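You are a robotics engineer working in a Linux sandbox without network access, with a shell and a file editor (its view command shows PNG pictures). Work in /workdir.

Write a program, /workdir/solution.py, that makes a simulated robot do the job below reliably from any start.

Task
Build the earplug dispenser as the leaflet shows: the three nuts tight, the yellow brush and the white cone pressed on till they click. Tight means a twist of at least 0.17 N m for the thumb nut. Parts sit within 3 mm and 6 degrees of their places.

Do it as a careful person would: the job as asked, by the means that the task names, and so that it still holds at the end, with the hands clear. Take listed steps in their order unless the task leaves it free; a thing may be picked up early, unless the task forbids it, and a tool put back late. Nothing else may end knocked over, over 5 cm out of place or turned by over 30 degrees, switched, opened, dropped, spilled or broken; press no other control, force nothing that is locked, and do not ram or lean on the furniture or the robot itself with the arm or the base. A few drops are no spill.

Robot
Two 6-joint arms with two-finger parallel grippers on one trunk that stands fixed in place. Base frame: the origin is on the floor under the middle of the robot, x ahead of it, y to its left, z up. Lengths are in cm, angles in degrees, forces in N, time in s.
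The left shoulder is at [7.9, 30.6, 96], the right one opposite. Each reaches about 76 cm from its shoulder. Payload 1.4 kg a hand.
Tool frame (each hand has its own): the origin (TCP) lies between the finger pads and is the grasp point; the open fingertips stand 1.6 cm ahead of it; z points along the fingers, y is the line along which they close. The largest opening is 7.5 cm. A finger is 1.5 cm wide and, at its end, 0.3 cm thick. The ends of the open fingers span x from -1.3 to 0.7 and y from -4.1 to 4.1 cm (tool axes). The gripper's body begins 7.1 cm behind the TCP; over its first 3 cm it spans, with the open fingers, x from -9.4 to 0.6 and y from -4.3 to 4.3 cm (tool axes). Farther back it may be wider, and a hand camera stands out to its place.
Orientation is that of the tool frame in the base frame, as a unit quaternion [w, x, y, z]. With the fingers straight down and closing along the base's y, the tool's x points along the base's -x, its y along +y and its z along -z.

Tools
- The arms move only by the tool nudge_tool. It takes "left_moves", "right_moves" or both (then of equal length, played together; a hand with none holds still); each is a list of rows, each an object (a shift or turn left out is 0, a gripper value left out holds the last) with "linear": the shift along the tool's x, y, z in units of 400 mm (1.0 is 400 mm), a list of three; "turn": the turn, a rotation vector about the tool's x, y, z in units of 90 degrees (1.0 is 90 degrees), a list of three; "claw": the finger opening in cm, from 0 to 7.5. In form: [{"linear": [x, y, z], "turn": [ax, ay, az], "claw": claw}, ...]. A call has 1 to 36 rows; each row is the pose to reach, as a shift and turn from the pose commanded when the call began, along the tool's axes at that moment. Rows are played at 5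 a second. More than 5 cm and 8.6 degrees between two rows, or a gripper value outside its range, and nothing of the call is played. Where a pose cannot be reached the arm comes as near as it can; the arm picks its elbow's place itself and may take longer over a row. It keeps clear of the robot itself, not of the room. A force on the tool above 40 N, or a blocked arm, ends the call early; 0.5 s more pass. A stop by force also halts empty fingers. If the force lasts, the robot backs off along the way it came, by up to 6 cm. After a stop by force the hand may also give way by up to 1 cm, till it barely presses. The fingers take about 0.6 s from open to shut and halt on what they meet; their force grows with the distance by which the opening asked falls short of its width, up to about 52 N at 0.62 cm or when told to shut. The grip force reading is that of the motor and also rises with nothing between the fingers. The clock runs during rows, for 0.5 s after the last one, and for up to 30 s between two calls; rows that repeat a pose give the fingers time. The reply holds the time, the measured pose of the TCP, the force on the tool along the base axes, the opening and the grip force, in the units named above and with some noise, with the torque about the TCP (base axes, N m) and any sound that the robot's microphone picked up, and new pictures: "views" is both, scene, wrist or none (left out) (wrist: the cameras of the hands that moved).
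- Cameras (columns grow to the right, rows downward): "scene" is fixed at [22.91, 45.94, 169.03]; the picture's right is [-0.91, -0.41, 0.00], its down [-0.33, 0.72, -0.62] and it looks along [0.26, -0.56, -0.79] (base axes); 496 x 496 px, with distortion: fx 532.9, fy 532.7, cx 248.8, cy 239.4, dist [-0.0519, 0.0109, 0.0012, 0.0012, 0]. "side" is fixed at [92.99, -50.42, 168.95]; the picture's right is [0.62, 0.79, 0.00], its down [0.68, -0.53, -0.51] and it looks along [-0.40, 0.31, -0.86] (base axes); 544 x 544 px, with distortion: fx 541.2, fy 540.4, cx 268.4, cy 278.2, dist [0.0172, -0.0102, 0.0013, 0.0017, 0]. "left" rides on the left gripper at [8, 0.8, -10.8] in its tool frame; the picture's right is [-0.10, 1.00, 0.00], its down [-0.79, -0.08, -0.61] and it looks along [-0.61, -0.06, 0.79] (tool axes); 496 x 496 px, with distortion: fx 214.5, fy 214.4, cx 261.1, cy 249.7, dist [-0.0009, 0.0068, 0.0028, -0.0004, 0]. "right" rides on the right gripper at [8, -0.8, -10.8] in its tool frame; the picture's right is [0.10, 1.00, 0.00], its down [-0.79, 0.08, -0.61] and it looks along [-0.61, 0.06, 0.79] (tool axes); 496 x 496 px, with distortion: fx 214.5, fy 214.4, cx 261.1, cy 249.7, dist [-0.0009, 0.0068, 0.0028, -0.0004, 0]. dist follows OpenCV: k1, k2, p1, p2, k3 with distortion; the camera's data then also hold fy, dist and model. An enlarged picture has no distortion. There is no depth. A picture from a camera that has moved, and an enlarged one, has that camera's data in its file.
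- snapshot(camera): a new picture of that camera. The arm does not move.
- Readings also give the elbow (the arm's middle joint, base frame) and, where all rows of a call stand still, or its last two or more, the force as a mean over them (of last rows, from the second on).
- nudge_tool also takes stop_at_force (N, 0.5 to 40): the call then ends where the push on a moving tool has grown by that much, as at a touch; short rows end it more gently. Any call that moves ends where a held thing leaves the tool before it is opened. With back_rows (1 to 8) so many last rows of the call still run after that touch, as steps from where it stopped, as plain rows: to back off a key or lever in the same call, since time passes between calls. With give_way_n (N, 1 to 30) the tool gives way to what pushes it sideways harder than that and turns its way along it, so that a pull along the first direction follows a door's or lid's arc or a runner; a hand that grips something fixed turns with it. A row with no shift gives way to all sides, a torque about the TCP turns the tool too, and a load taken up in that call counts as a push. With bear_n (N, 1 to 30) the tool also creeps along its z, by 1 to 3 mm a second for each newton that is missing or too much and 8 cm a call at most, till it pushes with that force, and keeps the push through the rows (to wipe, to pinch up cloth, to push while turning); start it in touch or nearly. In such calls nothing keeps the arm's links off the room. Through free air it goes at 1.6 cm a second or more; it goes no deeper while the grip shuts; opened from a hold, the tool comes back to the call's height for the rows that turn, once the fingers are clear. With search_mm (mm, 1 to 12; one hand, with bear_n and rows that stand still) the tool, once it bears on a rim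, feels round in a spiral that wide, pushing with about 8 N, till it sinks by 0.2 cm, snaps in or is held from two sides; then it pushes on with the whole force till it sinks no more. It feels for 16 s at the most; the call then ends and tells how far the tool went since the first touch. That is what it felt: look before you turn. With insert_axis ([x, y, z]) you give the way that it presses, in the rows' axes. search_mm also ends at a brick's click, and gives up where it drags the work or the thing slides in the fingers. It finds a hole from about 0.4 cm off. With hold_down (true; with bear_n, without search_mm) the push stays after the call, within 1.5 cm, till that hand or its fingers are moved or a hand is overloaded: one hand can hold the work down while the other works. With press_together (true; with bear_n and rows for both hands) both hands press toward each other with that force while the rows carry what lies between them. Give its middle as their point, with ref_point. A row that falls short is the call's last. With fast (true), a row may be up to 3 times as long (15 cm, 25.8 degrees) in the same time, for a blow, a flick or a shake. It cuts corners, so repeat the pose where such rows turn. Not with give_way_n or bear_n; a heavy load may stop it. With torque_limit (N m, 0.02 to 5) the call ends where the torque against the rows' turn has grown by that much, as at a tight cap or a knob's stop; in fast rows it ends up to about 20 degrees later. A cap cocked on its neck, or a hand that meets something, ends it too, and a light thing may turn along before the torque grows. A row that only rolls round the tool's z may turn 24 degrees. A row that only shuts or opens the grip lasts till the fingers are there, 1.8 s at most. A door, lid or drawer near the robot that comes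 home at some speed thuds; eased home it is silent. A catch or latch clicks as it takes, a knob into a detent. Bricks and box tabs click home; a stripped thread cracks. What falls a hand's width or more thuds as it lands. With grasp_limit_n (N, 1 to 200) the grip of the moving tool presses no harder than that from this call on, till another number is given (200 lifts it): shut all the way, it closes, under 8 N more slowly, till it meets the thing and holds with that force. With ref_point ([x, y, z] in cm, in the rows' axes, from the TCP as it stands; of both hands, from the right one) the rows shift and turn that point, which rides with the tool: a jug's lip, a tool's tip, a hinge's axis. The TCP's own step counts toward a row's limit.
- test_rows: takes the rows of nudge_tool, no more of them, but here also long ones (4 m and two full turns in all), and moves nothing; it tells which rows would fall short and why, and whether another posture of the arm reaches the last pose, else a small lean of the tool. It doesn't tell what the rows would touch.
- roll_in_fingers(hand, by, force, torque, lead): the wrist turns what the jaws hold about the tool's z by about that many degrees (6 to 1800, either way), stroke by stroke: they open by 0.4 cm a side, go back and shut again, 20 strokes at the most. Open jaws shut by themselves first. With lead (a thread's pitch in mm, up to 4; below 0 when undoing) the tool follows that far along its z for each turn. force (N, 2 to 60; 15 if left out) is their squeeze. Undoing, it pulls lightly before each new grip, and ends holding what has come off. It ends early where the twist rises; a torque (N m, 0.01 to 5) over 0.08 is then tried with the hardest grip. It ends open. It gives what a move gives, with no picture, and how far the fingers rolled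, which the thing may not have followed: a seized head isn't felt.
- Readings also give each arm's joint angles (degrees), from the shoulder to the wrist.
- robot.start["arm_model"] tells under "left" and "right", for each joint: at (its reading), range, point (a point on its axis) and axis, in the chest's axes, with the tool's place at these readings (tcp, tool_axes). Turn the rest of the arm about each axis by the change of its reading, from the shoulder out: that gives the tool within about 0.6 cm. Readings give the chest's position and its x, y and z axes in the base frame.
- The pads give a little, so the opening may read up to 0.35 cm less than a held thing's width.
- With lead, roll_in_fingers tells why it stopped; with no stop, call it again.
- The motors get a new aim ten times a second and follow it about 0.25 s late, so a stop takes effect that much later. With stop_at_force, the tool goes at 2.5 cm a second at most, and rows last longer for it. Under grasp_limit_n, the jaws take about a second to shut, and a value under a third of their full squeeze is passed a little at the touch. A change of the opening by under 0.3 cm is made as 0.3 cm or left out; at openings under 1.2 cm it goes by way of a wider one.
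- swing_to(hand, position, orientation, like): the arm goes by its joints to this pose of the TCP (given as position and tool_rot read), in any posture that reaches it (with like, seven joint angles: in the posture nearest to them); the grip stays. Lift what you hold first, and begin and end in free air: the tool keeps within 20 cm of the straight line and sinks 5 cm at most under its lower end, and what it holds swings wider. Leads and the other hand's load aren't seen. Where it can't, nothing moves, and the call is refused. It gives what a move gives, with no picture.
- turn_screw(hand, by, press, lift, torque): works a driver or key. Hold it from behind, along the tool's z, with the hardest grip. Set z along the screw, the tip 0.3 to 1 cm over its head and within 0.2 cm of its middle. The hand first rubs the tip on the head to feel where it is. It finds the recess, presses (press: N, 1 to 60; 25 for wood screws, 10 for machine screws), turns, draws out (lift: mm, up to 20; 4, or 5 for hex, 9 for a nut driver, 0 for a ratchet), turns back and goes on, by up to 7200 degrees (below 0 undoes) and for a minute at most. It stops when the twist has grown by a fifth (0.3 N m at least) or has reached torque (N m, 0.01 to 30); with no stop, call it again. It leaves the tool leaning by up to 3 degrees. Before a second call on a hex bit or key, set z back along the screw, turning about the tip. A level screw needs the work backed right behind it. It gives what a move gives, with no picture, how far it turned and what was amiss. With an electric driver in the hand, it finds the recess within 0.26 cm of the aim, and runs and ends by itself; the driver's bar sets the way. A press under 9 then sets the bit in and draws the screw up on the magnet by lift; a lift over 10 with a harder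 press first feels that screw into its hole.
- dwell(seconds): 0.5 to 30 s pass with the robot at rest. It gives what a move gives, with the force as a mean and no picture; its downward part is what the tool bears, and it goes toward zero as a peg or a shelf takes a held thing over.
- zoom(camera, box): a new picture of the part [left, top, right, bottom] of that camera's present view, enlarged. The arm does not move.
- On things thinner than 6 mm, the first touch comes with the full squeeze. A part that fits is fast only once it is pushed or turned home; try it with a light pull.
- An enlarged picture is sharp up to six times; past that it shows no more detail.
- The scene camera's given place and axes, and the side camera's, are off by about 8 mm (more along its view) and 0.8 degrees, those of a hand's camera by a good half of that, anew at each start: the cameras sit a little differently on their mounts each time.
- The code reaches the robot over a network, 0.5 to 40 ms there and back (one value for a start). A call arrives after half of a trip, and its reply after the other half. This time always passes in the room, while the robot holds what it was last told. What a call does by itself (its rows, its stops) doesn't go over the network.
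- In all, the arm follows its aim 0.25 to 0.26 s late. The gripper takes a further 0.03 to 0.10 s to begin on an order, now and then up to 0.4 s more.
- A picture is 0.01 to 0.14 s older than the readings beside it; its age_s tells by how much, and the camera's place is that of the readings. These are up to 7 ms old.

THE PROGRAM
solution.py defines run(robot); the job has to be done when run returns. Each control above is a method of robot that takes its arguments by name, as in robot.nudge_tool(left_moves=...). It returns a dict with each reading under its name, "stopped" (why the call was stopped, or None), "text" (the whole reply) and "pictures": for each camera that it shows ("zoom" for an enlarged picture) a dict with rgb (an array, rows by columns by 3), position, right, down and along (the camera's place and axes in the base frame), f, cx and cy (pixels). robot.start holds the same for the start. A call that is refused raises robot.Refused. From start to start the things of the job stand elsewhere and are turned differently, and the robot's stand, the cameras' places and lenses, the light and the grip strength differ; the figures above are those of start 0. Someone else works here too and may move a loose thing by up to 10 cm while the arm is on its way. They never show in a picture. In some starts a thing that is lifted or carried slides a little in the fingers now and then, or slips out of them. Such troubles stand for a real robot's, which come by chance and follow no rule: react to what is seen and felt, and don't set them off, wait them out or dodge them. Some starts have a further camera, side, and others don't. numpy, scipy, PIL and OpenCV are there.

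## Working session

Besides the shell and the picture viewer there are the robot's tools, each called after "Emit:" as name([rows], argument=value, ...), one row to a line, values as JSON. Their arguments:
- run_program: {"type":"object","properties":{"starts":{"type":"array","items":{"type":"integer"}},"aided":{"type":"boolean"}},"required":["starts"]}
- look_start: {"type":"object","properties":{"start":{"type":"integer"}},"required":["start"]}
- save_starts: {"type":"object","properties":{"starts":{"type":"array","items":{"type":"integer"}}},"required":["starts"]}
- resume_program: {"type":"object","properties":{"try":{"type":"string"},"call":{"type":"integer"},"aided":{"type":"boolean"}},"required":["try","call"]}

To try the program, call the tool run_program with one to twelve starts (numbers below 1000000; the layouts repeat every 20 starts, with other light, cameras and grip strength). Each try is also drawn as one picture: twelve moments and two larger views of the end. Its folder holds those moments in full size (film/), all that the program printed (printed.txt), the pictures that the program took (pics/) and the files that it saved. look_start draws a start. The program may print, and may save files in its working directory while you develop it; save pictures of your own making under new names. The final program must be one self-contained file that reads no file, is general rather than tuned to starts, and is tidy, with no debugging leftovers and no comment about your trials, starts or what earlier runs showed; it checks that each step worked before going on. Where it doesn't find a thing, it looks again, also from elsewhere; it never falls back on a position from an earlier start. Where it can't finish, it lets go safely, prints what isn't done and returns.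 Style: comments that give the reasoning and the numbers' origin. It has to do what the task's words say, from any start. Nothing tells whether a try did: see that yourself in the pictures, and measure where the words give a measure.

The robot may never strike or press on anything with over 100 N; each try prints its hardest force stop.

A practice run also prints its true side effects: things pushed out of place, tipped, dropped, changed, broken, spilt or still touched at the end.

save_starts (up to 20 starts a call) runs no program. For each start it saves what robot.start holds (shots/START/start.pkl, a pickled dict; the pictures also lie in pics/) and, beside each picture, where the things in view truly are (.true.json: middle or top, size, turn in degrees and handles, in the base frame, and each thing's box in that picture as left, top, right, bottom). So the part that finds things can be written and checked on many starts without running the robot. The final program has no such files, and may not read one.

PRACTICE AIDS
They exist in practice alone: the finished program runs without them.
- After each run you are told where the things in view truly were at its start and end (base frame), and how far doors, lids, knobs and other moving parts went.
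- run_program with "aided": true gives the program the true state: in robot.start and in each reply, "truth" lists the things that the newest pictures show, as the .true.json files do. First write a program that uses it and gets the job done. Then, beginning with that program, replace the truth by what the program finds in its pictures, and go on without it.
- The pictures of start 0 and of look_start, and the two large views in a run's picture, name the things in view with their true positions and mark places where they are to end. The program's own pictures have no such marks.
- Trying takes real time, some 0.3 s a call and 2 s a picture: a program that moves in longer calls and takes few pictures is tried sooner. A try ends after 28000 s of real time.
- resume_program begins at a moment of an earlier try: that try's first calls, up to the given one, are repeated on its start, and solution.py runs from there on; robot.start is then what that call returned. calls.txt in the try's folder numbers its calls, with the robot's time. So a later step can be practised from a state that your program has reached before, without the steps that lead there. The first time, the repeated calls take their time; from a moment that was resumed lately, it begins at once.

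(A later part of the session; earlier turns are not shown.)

```bash
cd /workdir && ls -la . src dev runs && wc -l src/*.py
```

```text
.:
total 100
drwxr-xr-x  8 agent agent  4096 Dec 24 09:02 .
drwxr-xr-x 22 root  root   4096 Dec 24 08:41 ..
drwxr-xr-x  3 agent agent  4096 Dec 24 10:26 dev
drwxr-xr-x  2 agent agent  4096 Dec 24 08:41 pics
drwxr-xr-x 48 agent agent  4096 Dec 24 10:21 runs
drwxr-xr-x 42 agent agent  4096 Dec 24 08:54 shots
-rw-r--r--  1 agent agent 65208 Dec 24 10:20 solution.py
drwxr-xr-x  2 agent agent  4096 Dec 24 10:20 src
drwxr-xr-x  3 agent agent  4096 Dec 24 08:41 start0

dev:
total 780
drwxr-xr-x 3 agent agent   4096 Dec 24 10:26 .
drwxr-xr-x 8 agent agent   4096 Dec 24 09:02 ..
-rw-r--r-- 1 agent agent    433 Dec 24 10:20 build.py
-rw-r--r-- 1 agent agent   2417 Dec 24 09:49 bundle.py
-rw-r--r-- 1 agent agent   3017 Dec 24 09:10 cal1.py
-rw-r--r-- 1 agent agent   1084 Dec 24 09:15 cal2.py
-rw-r--r-- 1 agent agent  36331 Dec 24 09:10 cal_0.pkl
-rw-r--r-- 1 agent agent  39040 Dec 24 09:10 cal_20.pkl
-rw-r--r-- 1 agent agent  38139 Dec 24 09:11 cal_41.pkl
-rw-r--r-- 1 agent agent  39040 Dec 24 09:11 cal_62.pkl
-rw-r--r-- 1 agent agent    864 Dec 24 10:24 close1.py
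-rw-r--r-- 1 agent agent   3370 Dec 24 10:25 close2.py
-rw-r--r-- 1 agent agent   3265 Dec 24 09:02 dims.py
-rw-r--r-- 1 agent agent   4308 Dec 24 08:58 exp.py
-rw-r--r-- 1 agent agent   1781 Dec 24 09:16 fing1.py
-rw-r--r-- 1 agent agent   7106 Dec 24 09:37 fing2.pkl
-rw-r--r-- 1 agent agent   3211 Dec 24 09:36 fing2.py
-rw-r--r-- 1 agent agent   3242 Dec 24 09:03 fit1.pkl
-rw-r--r-- 1 agent agent   3671 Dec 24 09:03 fit1.py
-rw-r--r-- 1 agent agent   2134 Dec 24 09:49 fit2.py
-rw-r--r-- 1 agent agent    434 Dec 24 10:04 hand1.py
-rw-r--r-- 1 agent agent   1684 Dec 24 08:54 kin0.py
-rw-r--r-- 1 agent agent   1690 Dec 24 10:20 load.py
-rw-r--r-- 1 agent agent   1584 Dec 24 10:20 m_close.py
-rw-r--r-- 1 agent agent    786 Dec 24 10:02 m_hand.py
-rw-r--r-- 1 agent agent   1571 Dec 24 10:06 m_small.py
-rw-r--r-- 1 agent agent    708 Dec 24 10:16 m_small2.py
-rw-r--r-- 1 agent agent   1670 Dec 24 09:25 m_survey.py
-rw-r--r-- 1 agent agent    428 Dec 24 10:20 note.py
-rw-r--r-- 1 agent agent   1243 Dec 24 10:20 rec.py
-rw-r--r-- 1 agent agent    582 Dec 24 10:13 small1.py
-rw-r--r-- 1 agent agent    962 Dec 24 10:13 small2.py
-rw-r--r-- 1 agent agent    661 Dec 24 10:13 small3.py
-rw-r--r-- 1 agent agent    844 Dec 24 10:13 small4.py
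drwxr-xr-x 2 agent agent   4096 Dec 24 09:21 src_old1
-rw-r--r-- 1 agent agent    568 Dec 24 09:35 sv.py
-rw-r--r-- 1 agent agent 472496 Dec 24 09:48 sv2.pkl
-rw-r--r-- 1 agent agent   1966 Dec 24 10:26 sv2.py
-rw-r--r-- 1 agent agent   2175 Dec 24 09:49 sv3.py
-rw-r--r-- 1 agent agent    506 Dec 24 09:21 t_board.py
-rw-r--r-- 1 agent agent    869 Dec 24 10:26 t_hunt.py
-rw-r--r-- 1 agent agent   1710 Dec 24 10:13 util.py
-rw-r--r-- 1 agent agent   1066 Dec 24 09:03 wr1.py

runs:
total 192
drwxr-xr-x 48 agent agent 4096 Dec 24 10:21 .
drwxr-xr-x  8 agent agent 4096 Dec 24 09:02 ..
drwxr-xr-x  3 agent agent 4096 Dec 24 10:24 002_start0
drwxr-xr-x  3 agent agent 4096 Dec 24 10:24 004_start0
drwxr-xr-x  3 agent agent 4096 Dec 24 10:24 004_start20
drwxr-xr-x  3 agent agent 4096 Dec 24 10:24 004_start40
drwxr-xr-x  3 agent agent 4096 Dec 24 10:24 004_start60
drwxr-xr-x  3 agent agent 4096 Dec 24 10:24 005_start0
drwxr-xr-x  3 agent agent 4096 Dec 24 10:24 005_start20
drwxr-xr-x  3 agent agent 4096 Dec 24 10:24 006_start0
drwxr-xr-x  3 agent agent 4096 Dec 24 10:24 007_start0
drwxr-xr-x  3 agent agent 4096 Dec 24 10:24 007_start20
drwxr-xr-x  3 agent agent 4096 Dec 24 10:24 007_start41
drwxr-xr-x  3 agent agent 4096 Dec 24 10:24 007_start62
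drwxr-xr-x  3 agent agent 4096 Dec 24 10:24 008_start20
drwxr-xr-x  3 agent agent 4096 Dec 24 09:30 009_start100
drwxr-xr-x  3 agent agent 4096 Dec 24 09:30 009_start106
drwxr-xr-x  3 agent agent 4096 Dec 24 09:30 010_start0
drwxr-xr-x  3 agent agent 4096 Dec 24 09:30 010_start1
drwxr-xr-x  3 agent agent 4096 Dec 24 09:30 010_start10
drwxr-xr-x  3 agent agent 4096 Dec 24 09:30 010_start11
drwxr-xr-x  3 agent agent 4096 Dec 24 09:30 010_start2
drwxr-xr-x  3 agent agent 4096 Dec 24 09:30 010_start3
drwxr-xr-x  3 agent agent 4096 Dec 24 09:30 010_start4
drwxr-xr-x  3 agent agent 4096 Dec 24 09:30 010_start5
drwxr-xr-x  3 agent agent 4096 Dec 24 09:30 010_start6
drwxr-xr-x  3 agent agent 4096 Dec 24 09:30 010_start7
drwxr-xr-x  3 agent agent 4096 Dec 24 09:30 010_start8
drwxr-xr-x  3 agent agent 4096 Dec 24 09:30 010_start9
drwxr-xr-x  3 agent agent 4096 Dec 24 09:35 011_start12
drwxr-xr-x  3 agent agent 4096 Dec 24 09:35 011_start13
drwxr-xr-x  3 agent agent 4096 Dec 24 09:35 011_start14
drwxr-xr-x  3 agent agent 4096 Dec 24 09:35 011_start15
drwxr-xr-x  3 agent agent 4096 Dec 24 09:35 011_start16
drwxr-xr-x  3 agent agent 4096 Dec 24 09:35 011_start17
drwxr-xr-x  3 agent agent 4096 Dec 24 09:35 011_start18
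drwxr-xr-x  3 agent agent 4096 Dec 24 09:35 011_start19
drwxr-xr-x  3 agent agent 4096 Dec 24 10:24 012_start0
drwxr-xr-x  3 agent agent 4096 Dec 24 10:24 013_start0
drwxr-xr-x  3 agent agent 4096 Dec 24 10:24 013_start1
drwxr-xr-x  3 agent agent 4096 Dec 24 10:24 013_start2
drwxr-xr-x  3 agent agent 4096 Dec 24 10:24 013_start4
drwxr-xr-x  3 agent agent 4096 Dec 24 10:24 014_start1
drwxr-xr-x  3 agent agent 4096 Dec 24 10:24 015_start1
drwxr-xr-x  3 agent agent 4096 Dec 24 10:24 016_start0
drwxr-xr-x  3 agent agent 4096 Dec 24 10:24 016_start1
drwxr-xr-x  3 agent agent 4096 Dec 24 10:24 016_start3
drwxr-xr-x  3 agent agent 4096 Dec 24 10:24 016_start8

src:
total 84
drwxr-xr-x 2 agent agent  4096 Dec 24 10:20 .
drwxr-xr-x 8 agent agent  4096 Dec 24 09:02 ..
-rw-r--r-- 1 agent agent 10851 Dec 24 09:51 a_geom.py
-rw-r--r-- 1 agent agent  7776 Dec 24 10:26 b_parts.py
-rw-r--r-- 1 agent agent 10772 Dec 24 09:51 c_vision.py
-rw-r--r-- 1 agent agent 14108 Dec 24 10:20 d_arm.py
-rw-r--r-- 1 agent agent 10687 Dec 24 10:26 e_find.py
-rw-r--r-- 1 agent agent  5649 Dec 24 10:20 f_room.py
-rw-r--r-- 1 agent agent  4710 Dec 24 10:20 h_look.py
  276 src/a_geom.py
  129 src/b_parts.py
  221 src/c_vision.py
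  275 src/d_arm.py
  186 src/e_find.py
  105 src/f_room.py
   89 src/h_look.py
 1281 total
```

```bash
cd /workdir && cat src/a_geom.py src/b_parts.py
```

```text
from functools import lru_cache
from itertools import product

import cv2
import numpy as np
from scipy.ndimage import maximum_filter
from scipy.spatial import ConvexHull
from scipy.spatial.transform import Rotation

cv2.setNumThreads(1)
norm, inv = np.linalg.norm, np.linalg.inv
UP = np.array([0.0, 0.0, 1.0])


# ---------------------------------------------------------------- poses (4 x 4, cm)

def rot(vector):
    """Rotation matrix of a rotation vector in degrees."""
    return cv2.Rodrigues(np.radians(np.asarray(vector, float)))[0]


def rotvec(R):
    """Rotation vector, in degrees, of a rotation matrix."""
    return Rotation.from_matrix(R).as_rotvec(degrees=True)


def pose(p=(0, 0, 0), R=None):
    T = np.eye(4)
    T[:3, 3] = p
    if R is not None:
        T[:3, :3] = R
    return T


def apply(T, points):
    return np.asarray(points, float) @ T[:3, :3].T + T[:3, 3]


def moved(T, shift=(0, 0, 0), turn=(0, 0, 0)):
    """T shifted, and turned about its own origin, along the outer axes."""
    return pose(T[:3, 3] + shift, rot(turn) @ T[:3, :3])


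def difference(A, B):
    """The shift and turn for which moved(B, ...) gives A."""
    return np.r_[A[:3, 3] - B[:3, 3], rotvec(A[:3, :3] @ B[:3, :3].T)]


def unit(v):
    v = np.asarray(v, float)
    return v / np.maximum(norm(v, axis=-1, keepdims=True), 1e-12)


def angle(a, b):
    return np.degrees(np.arccos(np.clip(unit(a) @ unit(b), -1, 1)))


def swing(a, b):
    """The shortest rotation that takes direction a to direction b."""
    axis = np.cross(a, b)
    if norm(axis) < 1e-9:
        axis = np.cross(a, (0.6, 0.8, 0.0))
    return rot(unit(axis) * angle(a, b))


def heading(degrees):
    return np.array([np.cos(np.radians(degrees)), np.sin(np.radians(degrees)), 0.0])


def poses(places, rotations):
    """Many poses at once."""
    T = np.zeros(np.broadcast_shapes(np.shape(places)[:-1], np.shape(rotations)[:-2]) + (4, 4))
    T[..., :3, :3], T[..., :3, 3], T[..., 3, 3] = rotations, places, 1
    return T


def spaced(points, count):
    """So many of the points, as far apart as they come."""
    chosen, gap = [0], np.inf
    while len(chosen) < count:
        gap = np.minimum(gap, norm(points - points[chosen[-1]], axis=1))
        chosen.append(gap.argmax())
    return points[chosen]


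# ---------------------------------------------------------------- solids
# A solid lists points along its edges: place, tangent and the outward normals of the two
# faces that meet there. Seen from an eye, an edge shows where exactly one of its faces is
# turned to the eye (an outline), or both are and they meet sharply (a crease).

CREASE_COS = np.cos(np.radians(38))


def showing_edges(table, eye):
    points, first, second = table[:, 0], table[:, 2], table[:, 3]
    sight = eye - points
    a, b = (sight * first).sum(1) > 0, (sight * second).sum(1) > 0
    return table[(a != b) | (a & b & ((first * second).sum(1) < CREASE_COS))]


class Lathe:
    """A turned solid about an upright axis. Its profile of (radius, height) runs up the outside."""

    def __init__(self, profile, at=(0, 0), step=0.15):
        self.a = np.array(profile, float)
        self.b = np.roll(self.a, -1, 0)
        self.at, self.step = np.array([at[0], at[1], 0.0]), step
        run = unit(self.b - self.a)
        self.normals = np.c_[run[:, 1], -run[:, 0]]
        rings = []
        for (r, z), after, before in zip(self.a, self.normals, np.roll(self.normals, 1, 0)):
            if r > 0:
                t = np.linspace(0, 2 * np.pi, max(16, int(2 * np.pi * r / step)), endpoint=False)
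                out = np.c_[np.cos(t), np.sin(t), 0 * t]
                rings.append(np.stack([self.at + out * r + UP * z, np.cross(UP, out),
                                       out * before[0] + UP * before[1], out * after[0] + UP * after[1]], 1))
        self.table = np.concatenate(rings)
        faces = (self.a[:, 0] > 0) | (self.b[:, 0] > 0)
        self.a, self.b, self.normals = self.a[faces], self.b[faces], self.normals[faces]

    def edges(self, eye):
        found = [showing_edges(self.table, eye)]
        x, y, height = eye - self.at
        for a, b, (nr, nz) in zip(self.a, self.b, self.normals):
            if abs(nr) < 0.05 or norm(b - a) < self.step:
                continue
            # The flank's outline lies where its normal stands square to the line of sight.
            c = (nr * a[0] - nz * (height - a[1])) / (nr * max(np.hypot(x, y), 1e-6))
            if abs(c) < 1:
                count = int(norm(b - a) / self.step)
                rz = a + (b - a) * ((np.arange(count) + 0.5) / count)[:, None]
                for side in (-1, 1):
                    out = heading(np.degrees(np.arctan2(y, x) + side * np.arccos(c)))
                    rows = np.empty((count, 4, 3))
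                    rows[:, 0] = self.at + rz[:, :1] * out + rz[:, 1:] * UP
                    rows[:, 1] = UP * nr - out * nz
                    rows[:, 2:] = out * nr + UP * nz
                    found.append(rows)
        return np.concatenate(found)

    def hides(self, points, eye):
        p, d = points - self.at, eye - points
        pp, pd, dd = [(u[:, :2] * v[:, :2]).sum(1)[:, None] for u, v in ((p, p), (p, d), (d, d))]
        z, dz = p[:, 2:], d[:, 2:] + 1e-12
        flat = np.abs(self.normals[:, 0]) < 1e-6
        a, b = self.a[flat], self.b[flat]
        t = (a[:, 1] - z) / dz
        rr = pp + 2 * t * pd + t * t * dd
        hit = ((t > 0) & (t < 1) & ((rr - a[:, 0] ** 2) * (rr - b[:, 0] ** 2) < 0)).any(1)
        a, b = self.a[~flat], self.b[~flat]
        slope = (b[:, 0] - a[:, 0]) / (b[:, 1] - a[:, 1])
        r, dr = a[:, 0] + slope * (z - a[:, 1]), slope * dz
        qa, qb, qc = dd - dr * dr + 1e-12, pd - r * dr, pp - r * r
        square = qb * qb - qa * qc
        for side in (-1, 1):
            t = (side * np.sqrt(np.abs(square)) - qb) / qa
            level = z + t * dz
            hit |= ((square > 0) & (t > 0) & (t < 1) & ((level - a[:, 1]) * (level - b[:, 1]) < 0)).any(1)
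        return hit

    def distance(self, points):
        """Distance from the surface, below zero inside."""
        p = points - self.at
        rz = np.c_[np.hypot(p[:, 0], p[:, 1]), p[:, 2]][:, None]
        run = self.b - self.a
        t = np.clip(((rz - self.a) * run).sum(2) / (run * run).sum(1), 0, 1)
        gap = norm(rz - self.a - t[..., None] * run, axis=2).min(1)
        s = (rz[..., 1] - self.a[:, 1]) / (run[:, 1] + 1e-12)
        crossings = ((s >= 0) & (s < 1) & (self.a[:, 0] + s * run[:, 0] > rz[..., 0])).sum(1)
        return np.where(crossings % 2, -gap, gap)


class Hull:
    """The convex hull of some corners, with upright through holes (x, y, radius)."""

    def __init__(self, corners, holes=(), step=0.3):
        corners = np.asarray(corners, float)
        hull = ConvexHull(corners)
        self.planes = np.unique(hull.equations.round(6), axis=0)
        self.holes = holes
        rows = []
        for i, (face, neighbours) in enumerate(zip(hull.simplices, hull.neighbors)):
            for k, j in enumerate(neighbours):
                first, second = hull.equations[i, :3], hull.equations[j, :3]
                if j > i and first @ second < 0.9999:
                    a, b = corners[np.sort(np.delete(face, k))]
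                    count = int(norm(b - a) / step) + 1
                    rows += [(a + (b - a) * (n + 0.5) / count, unit(b - a), first, second) for n in range(count)]
        for x, y, r in holes:
            for out in map(heading, np.arange(0, 360, 15 if r < 0.6 else 10)):
                for z, face in ((corners[:, 2].min(), -UP), (corners[:, 2].max(), UP)):
                    rows.append(((x, y, z) + out * r, (-out[1], out[0], 0), -out, face))
        self.table = np.array(rows)

    def edges(self, eye):
        return showing_edges(self.table, eye)

    def hides(self, points, eye):
        d = eye - points
        rate = d @ self.planes[:, :3].T + 1e-12
        t = -(points @ self.planes[:, :3].T + self.planes[:, 3]) / rate
        enter = np.where(rate < 0, t, 0).max(1).clip(0, None)
        leave = np.where(rate > 0, t, 1).min(1).clip(None, 1)
        hit = enter < leave
        for x, y, r in self.holes:
            ends = [norm(points[:, :2] + s[:, None] * d[:, :2] - (x, y), axis=1) for s in (enter, leave)]
            hit &= np.maximum(*ends) > r
        return hit

    def distance(self, points):
        """A lower bound of the distance from the surface, below zero inside."""
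        gap = (points @ self.planes[:, :3].T + self.planes[:, 3]).max(1)
        for x, y, r in self.holes:
            gap = np.maximum(gap, r - norm(points[:, :2] - (x, y), axis=1))
        return gap


def box(x, y, z, step=0.3):
    return Hull([(a, b, c) for a in x for b in y for c in z], step=step)


def slab(discs, z, holes=(), facets=16):
    """A plate whose outline is stretched round some discs (x, y, radius)."""
    outline = [(x, y, 0) + r * heading(a) for x, y, r in discs for a in np.arange(facets) * 360 / facets]
    return Hull([p + UP * level for p in outline for level in z], holes)


def pipe(inner, outer, z, at=(0, 0), step=0.15):
    return Lathe([(inner, z[0]), (outer, z[0]), (outer, z[1]), (inner, z[1])], at, step)


class Shape:
    """Some solids in one frame."""

    def __init__(self, *solids, clear=False):
        self.solids, self.clear = solids, clear
        self.points = np.concatenate([s.table[:, 0] for s in solids])
        self.balls = []
        for s in solids:
            middle = (s.table[:, 0].min(0) + s.table[:, 0].max(0)) / 2
            self.balls.append((middle, norm(s.table[:, 0] - middle, axis=1).max() + 0.3))

    def edges(self, eye):
        return np.concatenate([s.edges(eye) for s in self.solids])

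    def hides(self, points, eye):
        hidden = np.zeros(len(points), bool)
        sight = unit(points - eye)
        for solid, (middle, radius) in zip(self.solids, self.balls):
            to = middle - eye
            near = ~hidden & (to @ to - (sight @ to) ** 2 < radius ** 2)
            if near.any():
                hidden[near] = solid.hides(points[near], eye)
        return hidden

    def distance(self, points, cap=3.0):
        gap = np.full(len(points), cap)
        for solid, (middle, radius) in zip(self.solids, self.balls):
            near = norm(points - middle, axis=1) < radius + cap
            if near.any():
                gap[near] = np.minimum(gap[near], solid.distance(points[near]))
        return gap


class Body:
    """A shape at a pose."""

    def __init__(self, name, shape, T):
        self.name, self.shape, self.T = name, shape, T

    def hides(self, points, eye):
        back = inv(self.T)
        return self.shape.hides(apply(back, points), apply(back, eye))

    def distance(self, points):
        return self.shape.distance(apply(inv(self.T), points))


# ---------------------------------------------------------------- the kit
# Sizes (cm) were fitted to enlarged pictures. The world frame has its origin on the board's
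# top, under the axle of the finished dispenser; x points to the leaflet and z up. A part's own
# frame has its origin under its axis, and stands as the part does in the dispenser.

TABLE = -1.1
BOARD_X, BOARD_Y = (-19.48, 10.42), (-37.95, 37.95)
BASE_X, BASE_Y = (-9.9, 8.5), (-8.97, 8.97)
RODS = [(6.6, 0.0), (-2.2, 6.2), (-2.2, -6.2)]
BASE_TOP, ROD_TOP = 0.8, 11.08
OUTLET, SLOT, BRUSH_HOLE = (-2.7, 0.0), (-8.1, 5.5), (1.29, -2.37)
PLATE = [(x, y, 1.3) for x, y in RODS] + [(-2.6, 0, 2.16)]
ROD_HOLES = [(x, y, 0.355) for x, y in RODS]

BOARD = Shape(box(BOARD_X, BOARD_Y, (-0.82, 0), 0.8))
BASE = Shape(slab([(x, y, 1.57) for x in (-8.33, 6.93) for y in (-7.4, 7.4)], (0, BASE_TOP)),
             *[Lathe([(0, BASE_TOP), (0.28, BASE_TOP), (0.28, ROD_TOP - 0.1), (0.18, ROD_TOP), (0, ROD_TOP)], at)
               for at in RODS],
             pipe(2.15, 2.45, (BASE_TOP, 1.1), OUTLET, 0.3),
             box((-8.65, -7.55), (2.2, 8.8), (BASE_TOP, 1.8)))
HOLDERS = Shape(box((-16.7, -15.3), (2.2, 8.8), (0, 0.9)), pipe(0.5, 1.09, (0, 0.8), (-16, -5)))
PEGS = Shape(pipe(0, 1.0, (0, 0.8), (-7, 32.5)), pipe(0, 0.52, (0.8, 1.25), (-7, 32.5)),
             *[pipe(0, 0.26, (0, 1.0), at) for y in (0, 1, 2) for at in ((-10.5, -13.5 - 5 * y), (-15.5, 23 + 5.5 * y))])


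def bush(bore, outer, height):
    """A sleeve with a chamfer at both ends of its bore."""
    return Shape(Lathe([(bore, 0.1), (bore + 0.1, 0), (outer, 0), (outer, height), (bore + 0.1, height), (bore, height - 0.1)],
                       step=0.1))


class Kind:
    """A sort of part.

    colour: bounds on brightness, redness and yellowness (see tints).
    rests: the tilts at which it can lie on level ground.
    grip: the width between the jaws, how far their middle is from the axis, and the heights to take it at.
    places: where it belongs in the dispenser.
    entry: how high above that place it meets what guides it.
    fall: how far it may be left to slide down that guide.
    spins: after how many degrees about its axis it looks the same (0: it is round).
    keyed: whether that turn matters in the dispenser.
    flips: whether it is the same upside down.
    weight, squeeze: in N."""

    def __init__(self, name, shape, colour, rests, grip, places, entry, fall=0.0,
                 spins=0, keyed=False, flips=False, weight=0.1, squeeze=200):
        self.name, self.shape, self.colour, self.rests = name, shape, np.array(colour, float), rests
        self.width, self.offset, self.heights = grip
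        self.places, self.entry, self.fall = places, entry, fall
        self.spins, self.keyed, self.flips, self.weight, self.squeeze = spins, keyed, flips, weight, squeeze
        self.height = shape.points[:, 2].max()
        self.middle = UP * self.height / 2
        self.radius = norm(shape.points[:, :2], axis=1).max()
        self.size = norm(shape.points - self.middle, axis=1).max()
        self.corners = spaced(shape.points[ConvexHull(shape.points).vertices], 32)


def on_rods(height):
    return [(x, y, height) for x, y in RODS]


ANY, DARK, PALE = [(-9, 9)] * 3, [(-9, -0.7), (-0.35, 0.1), (-0.6, -0.1)], [(-0.7, 0.9), (-0.3, 0), (-0.55, -0.15)]
YELLOW, ORANGE = [(-1.6, 0.9), (-0.25, 0.25), (0.2, 9)], [(-1.6, 0.3), (0.3, 9), (0.1, 9)]
TEAL = [(-1.3, 0.3), (-9, -0.6), (-0.7, 0)]

CUP = Kind("cup", Shape(Lathe([(0, 0), (2.01, 0), (2.4, 2.58), (2.25, 2.58), (1.89, 0.23), (0, 0.23)], step=0.2)),
           ORANGE, (0, 82, 180), (4.8, 0, [2.2]), [(*OUTLET, BASE_TOP)], 0.3, squeeze=15)
LONG = Kind("long sleeve", bush(0.355, 0.8, 4.5), ANY, (0, 90), (1.6, 0, [3.6, 2.9, 2.25]),
            on_rods(BASE_TOP), ROD_TOP - BASE_TOP, fall=2.5, flips=True, weight=0.2)
AXLE = Kind("axle plate", Shape(slab(PLATE, (0, 0.5), ROD_HOLES + [(*OUTLET, 1.0)], 24),
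                                Lathe([(0, 0.5), (0.59, 0.5), (0.59, 3.77), (0.46, 3.9), (0, 3.9)])),
            PALE, (0,), (1.2, 0, [2.9]), [(0, 0, 5.3)], ROD_TOP - 5.3, fall=0.5, spins=360, keyed=True, weight=0.7)
SHORT = Kind("short sleeve", bush(0.355, 0.8, 3.0), DARK, (0, 90), (1.6, 0, [2.2, 1.5]),
             on_rods(5.8), ROD_TOP - 5.8, fall=1.5, flips=True)
RING = Kind("glide ring", bush(0.66, 1.3, 0.6), DARK, (0,), (2.6, 0, [0.45, 0.3]), [(0, 0, 5.8)], 3.4, fall=1.5, flips=True)
WHEEL = Kind("wheel", Shape(slab([(0, 0, 5.15)], (0, 2.2), [(*2.7 * heading(a)[:2], 0.84) for a in (0, 90, 180, 270)], 40),
                            Lathe([(0, 2.2), (1.095, 2.2), (1.095, 4.66), (0.95, 4.8), (0, 4.8)])),
             ORANGE, (0,), (2.2, 0, [3.8]), [(0, 0, 6.4)], 2.8, fall=0.5, spins=90, keyed=True, weight=1.0)
COLLAR = Kind("collar plate",
              Shape(slab(PLATE, (0, 0.5), ROD_HOLES + [(0, 0, 1.21), (1.29, 2.37, 0.84), (*BRUSH_HOLE, 0.45)], 24),
                    Lathe([(4.08, 0.5), (4.39, 0.5), (4.39, 1.7), (4.2, 1.7), (4.08, 1.58)], step=0.3)),
              TEAL, (0,), (0.42, 4.18, [1.6, 1.25]), [(0, 0, 8.8)], 2.3, fall=0.5, spins=360, keyed=True, weight=0.7)
NUT = Kind("thumb nut", Shape(Lathe([(0.325, 0), (0.74, 0), (0.74, 0.56), (1.2, 0.56), (1.2, 1.58), (0.325, 1.58)], step=0.1)),
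           YELLOW, (0, 50, 90, 180), (2.4, 0, [1.3, 1.1]), on_rods(9.3), ROD_TOP - 9.3, weight=0.3)
RIBS = [r * heading(a + d) + UP * z for a in range(0, 360, 60) for d in (-6.3, 6.3)
        for r, z in ((1.5, 0.98), (1.59, 1.8), (0.45, 3.38))]
CONE = Kind("cone", Shape(Lathe([(0, 1.0), (1.12, 1.0), (1.12, 0.1), (1.22, 0), (1.5, 0), (1.5, 0.98), (1.15, 1.8), (0, 1.8)],
                                step=0.1), Hull(RIBS, step=0.15)),
            PALE, (0, 90, 122), (3.1, 0, [1.1, 0.8]), [(0, 0, 10.2)], 1.0, spins=60)
BRUSH = Kind("brush", Shape(Lathe([(0, 0), (0.31, 0), (0.39, 0.08), (0.39, 0.6), (0.65, 0.6), (0.65, 2.33), (0.58, 2.4), (0, 2.4)],
                                  step=0.1)),
             YELLOW, (0, 90, 180), (1.3, 0, [1.8, 1.4]), [(*BRUSH_HOLE, 8.7)], 0.6)
CARD = Kind("card", Shape(box((-0.15, 0.15), (-2.8, 2.8), (0, 4.2), 0.15)), ANY, (0, 90), (0.3, 0, [3.3]),
            [(*SLOT, BASE_TOP)], 1.0, fall=0.3, spins=180, keyed=True)
TUBE = Kind("tube", Shape(pipe(3.73, 4.0, (0, 8), step=0.25), clear=True), ANY, (0, 90), (0.5, 3.75, [7.4]),
            [(0, 0, 9.3)], 1.2, flips=True, weight=0.6)
LID = Kind("lid", Shape(Lathe([(0, 0), (3.48, 0), (3.65, 0.8), (4.2, 0.8), (4.2, 1.13), (4, 1.25), (1.1, 1.41), (1.1, 2.83),
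                               (0.94, 3), (0, 3)], step=0.2)),
           TEAL, (0, 150), (2.2, 0, [2.5, 2.2]), [(0, 0, 16.5)], 0.8, weight=0.4)
KINDS = [CUP, LONG, AXLE, SHORT, RING, WHEEL, COLLAR, NUT, CONE, BRUSH, CARD, TUBE, LID]

# The big parts have their own places on the board. They help to tell the board from afar.
LAID = {AXLE: (0, 19, 0), COLLAR: (0, -18.5, 0), WHEEL: (4, 32, 0), CUP: (-14.5, 15, 0), CARD: (-16, 5.5, 0),
        RING: (-7, 32.5, 0.8)}
COLOURS = {"board": (215, 165, 100), "base": (95, 85, 85), "axle plate": (250, 235, 215), "wheel": (215, 100, 25),
           "collar plate": (35, 130, 120), "cup": (200, 100, 35)}


class Part(Body):
    def __init__(self, kind, T):
        super().__init__(kind.name, kind.shape, T)
        self.kind = kind

    @property
    def middle(self):
        return apply(self.T, self.kind.middle)


def within(points, xs, ys, margin=0.0):
    x, y = points[..., 0], points[..., 1]
    return (x > xs[0] - margin) & (x < xs[1] + margin) & (y > ys[0] - margin) & (y < ys[1] + margin)


def ground(points):
    """The height of the table, the board or the base under these points."""
    return np.where(within(points, BASE_X, BASE_Y), BASE_TOP, np.where(within(points, BOARD_X, BOARD_Y), 0, TABLE))
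```

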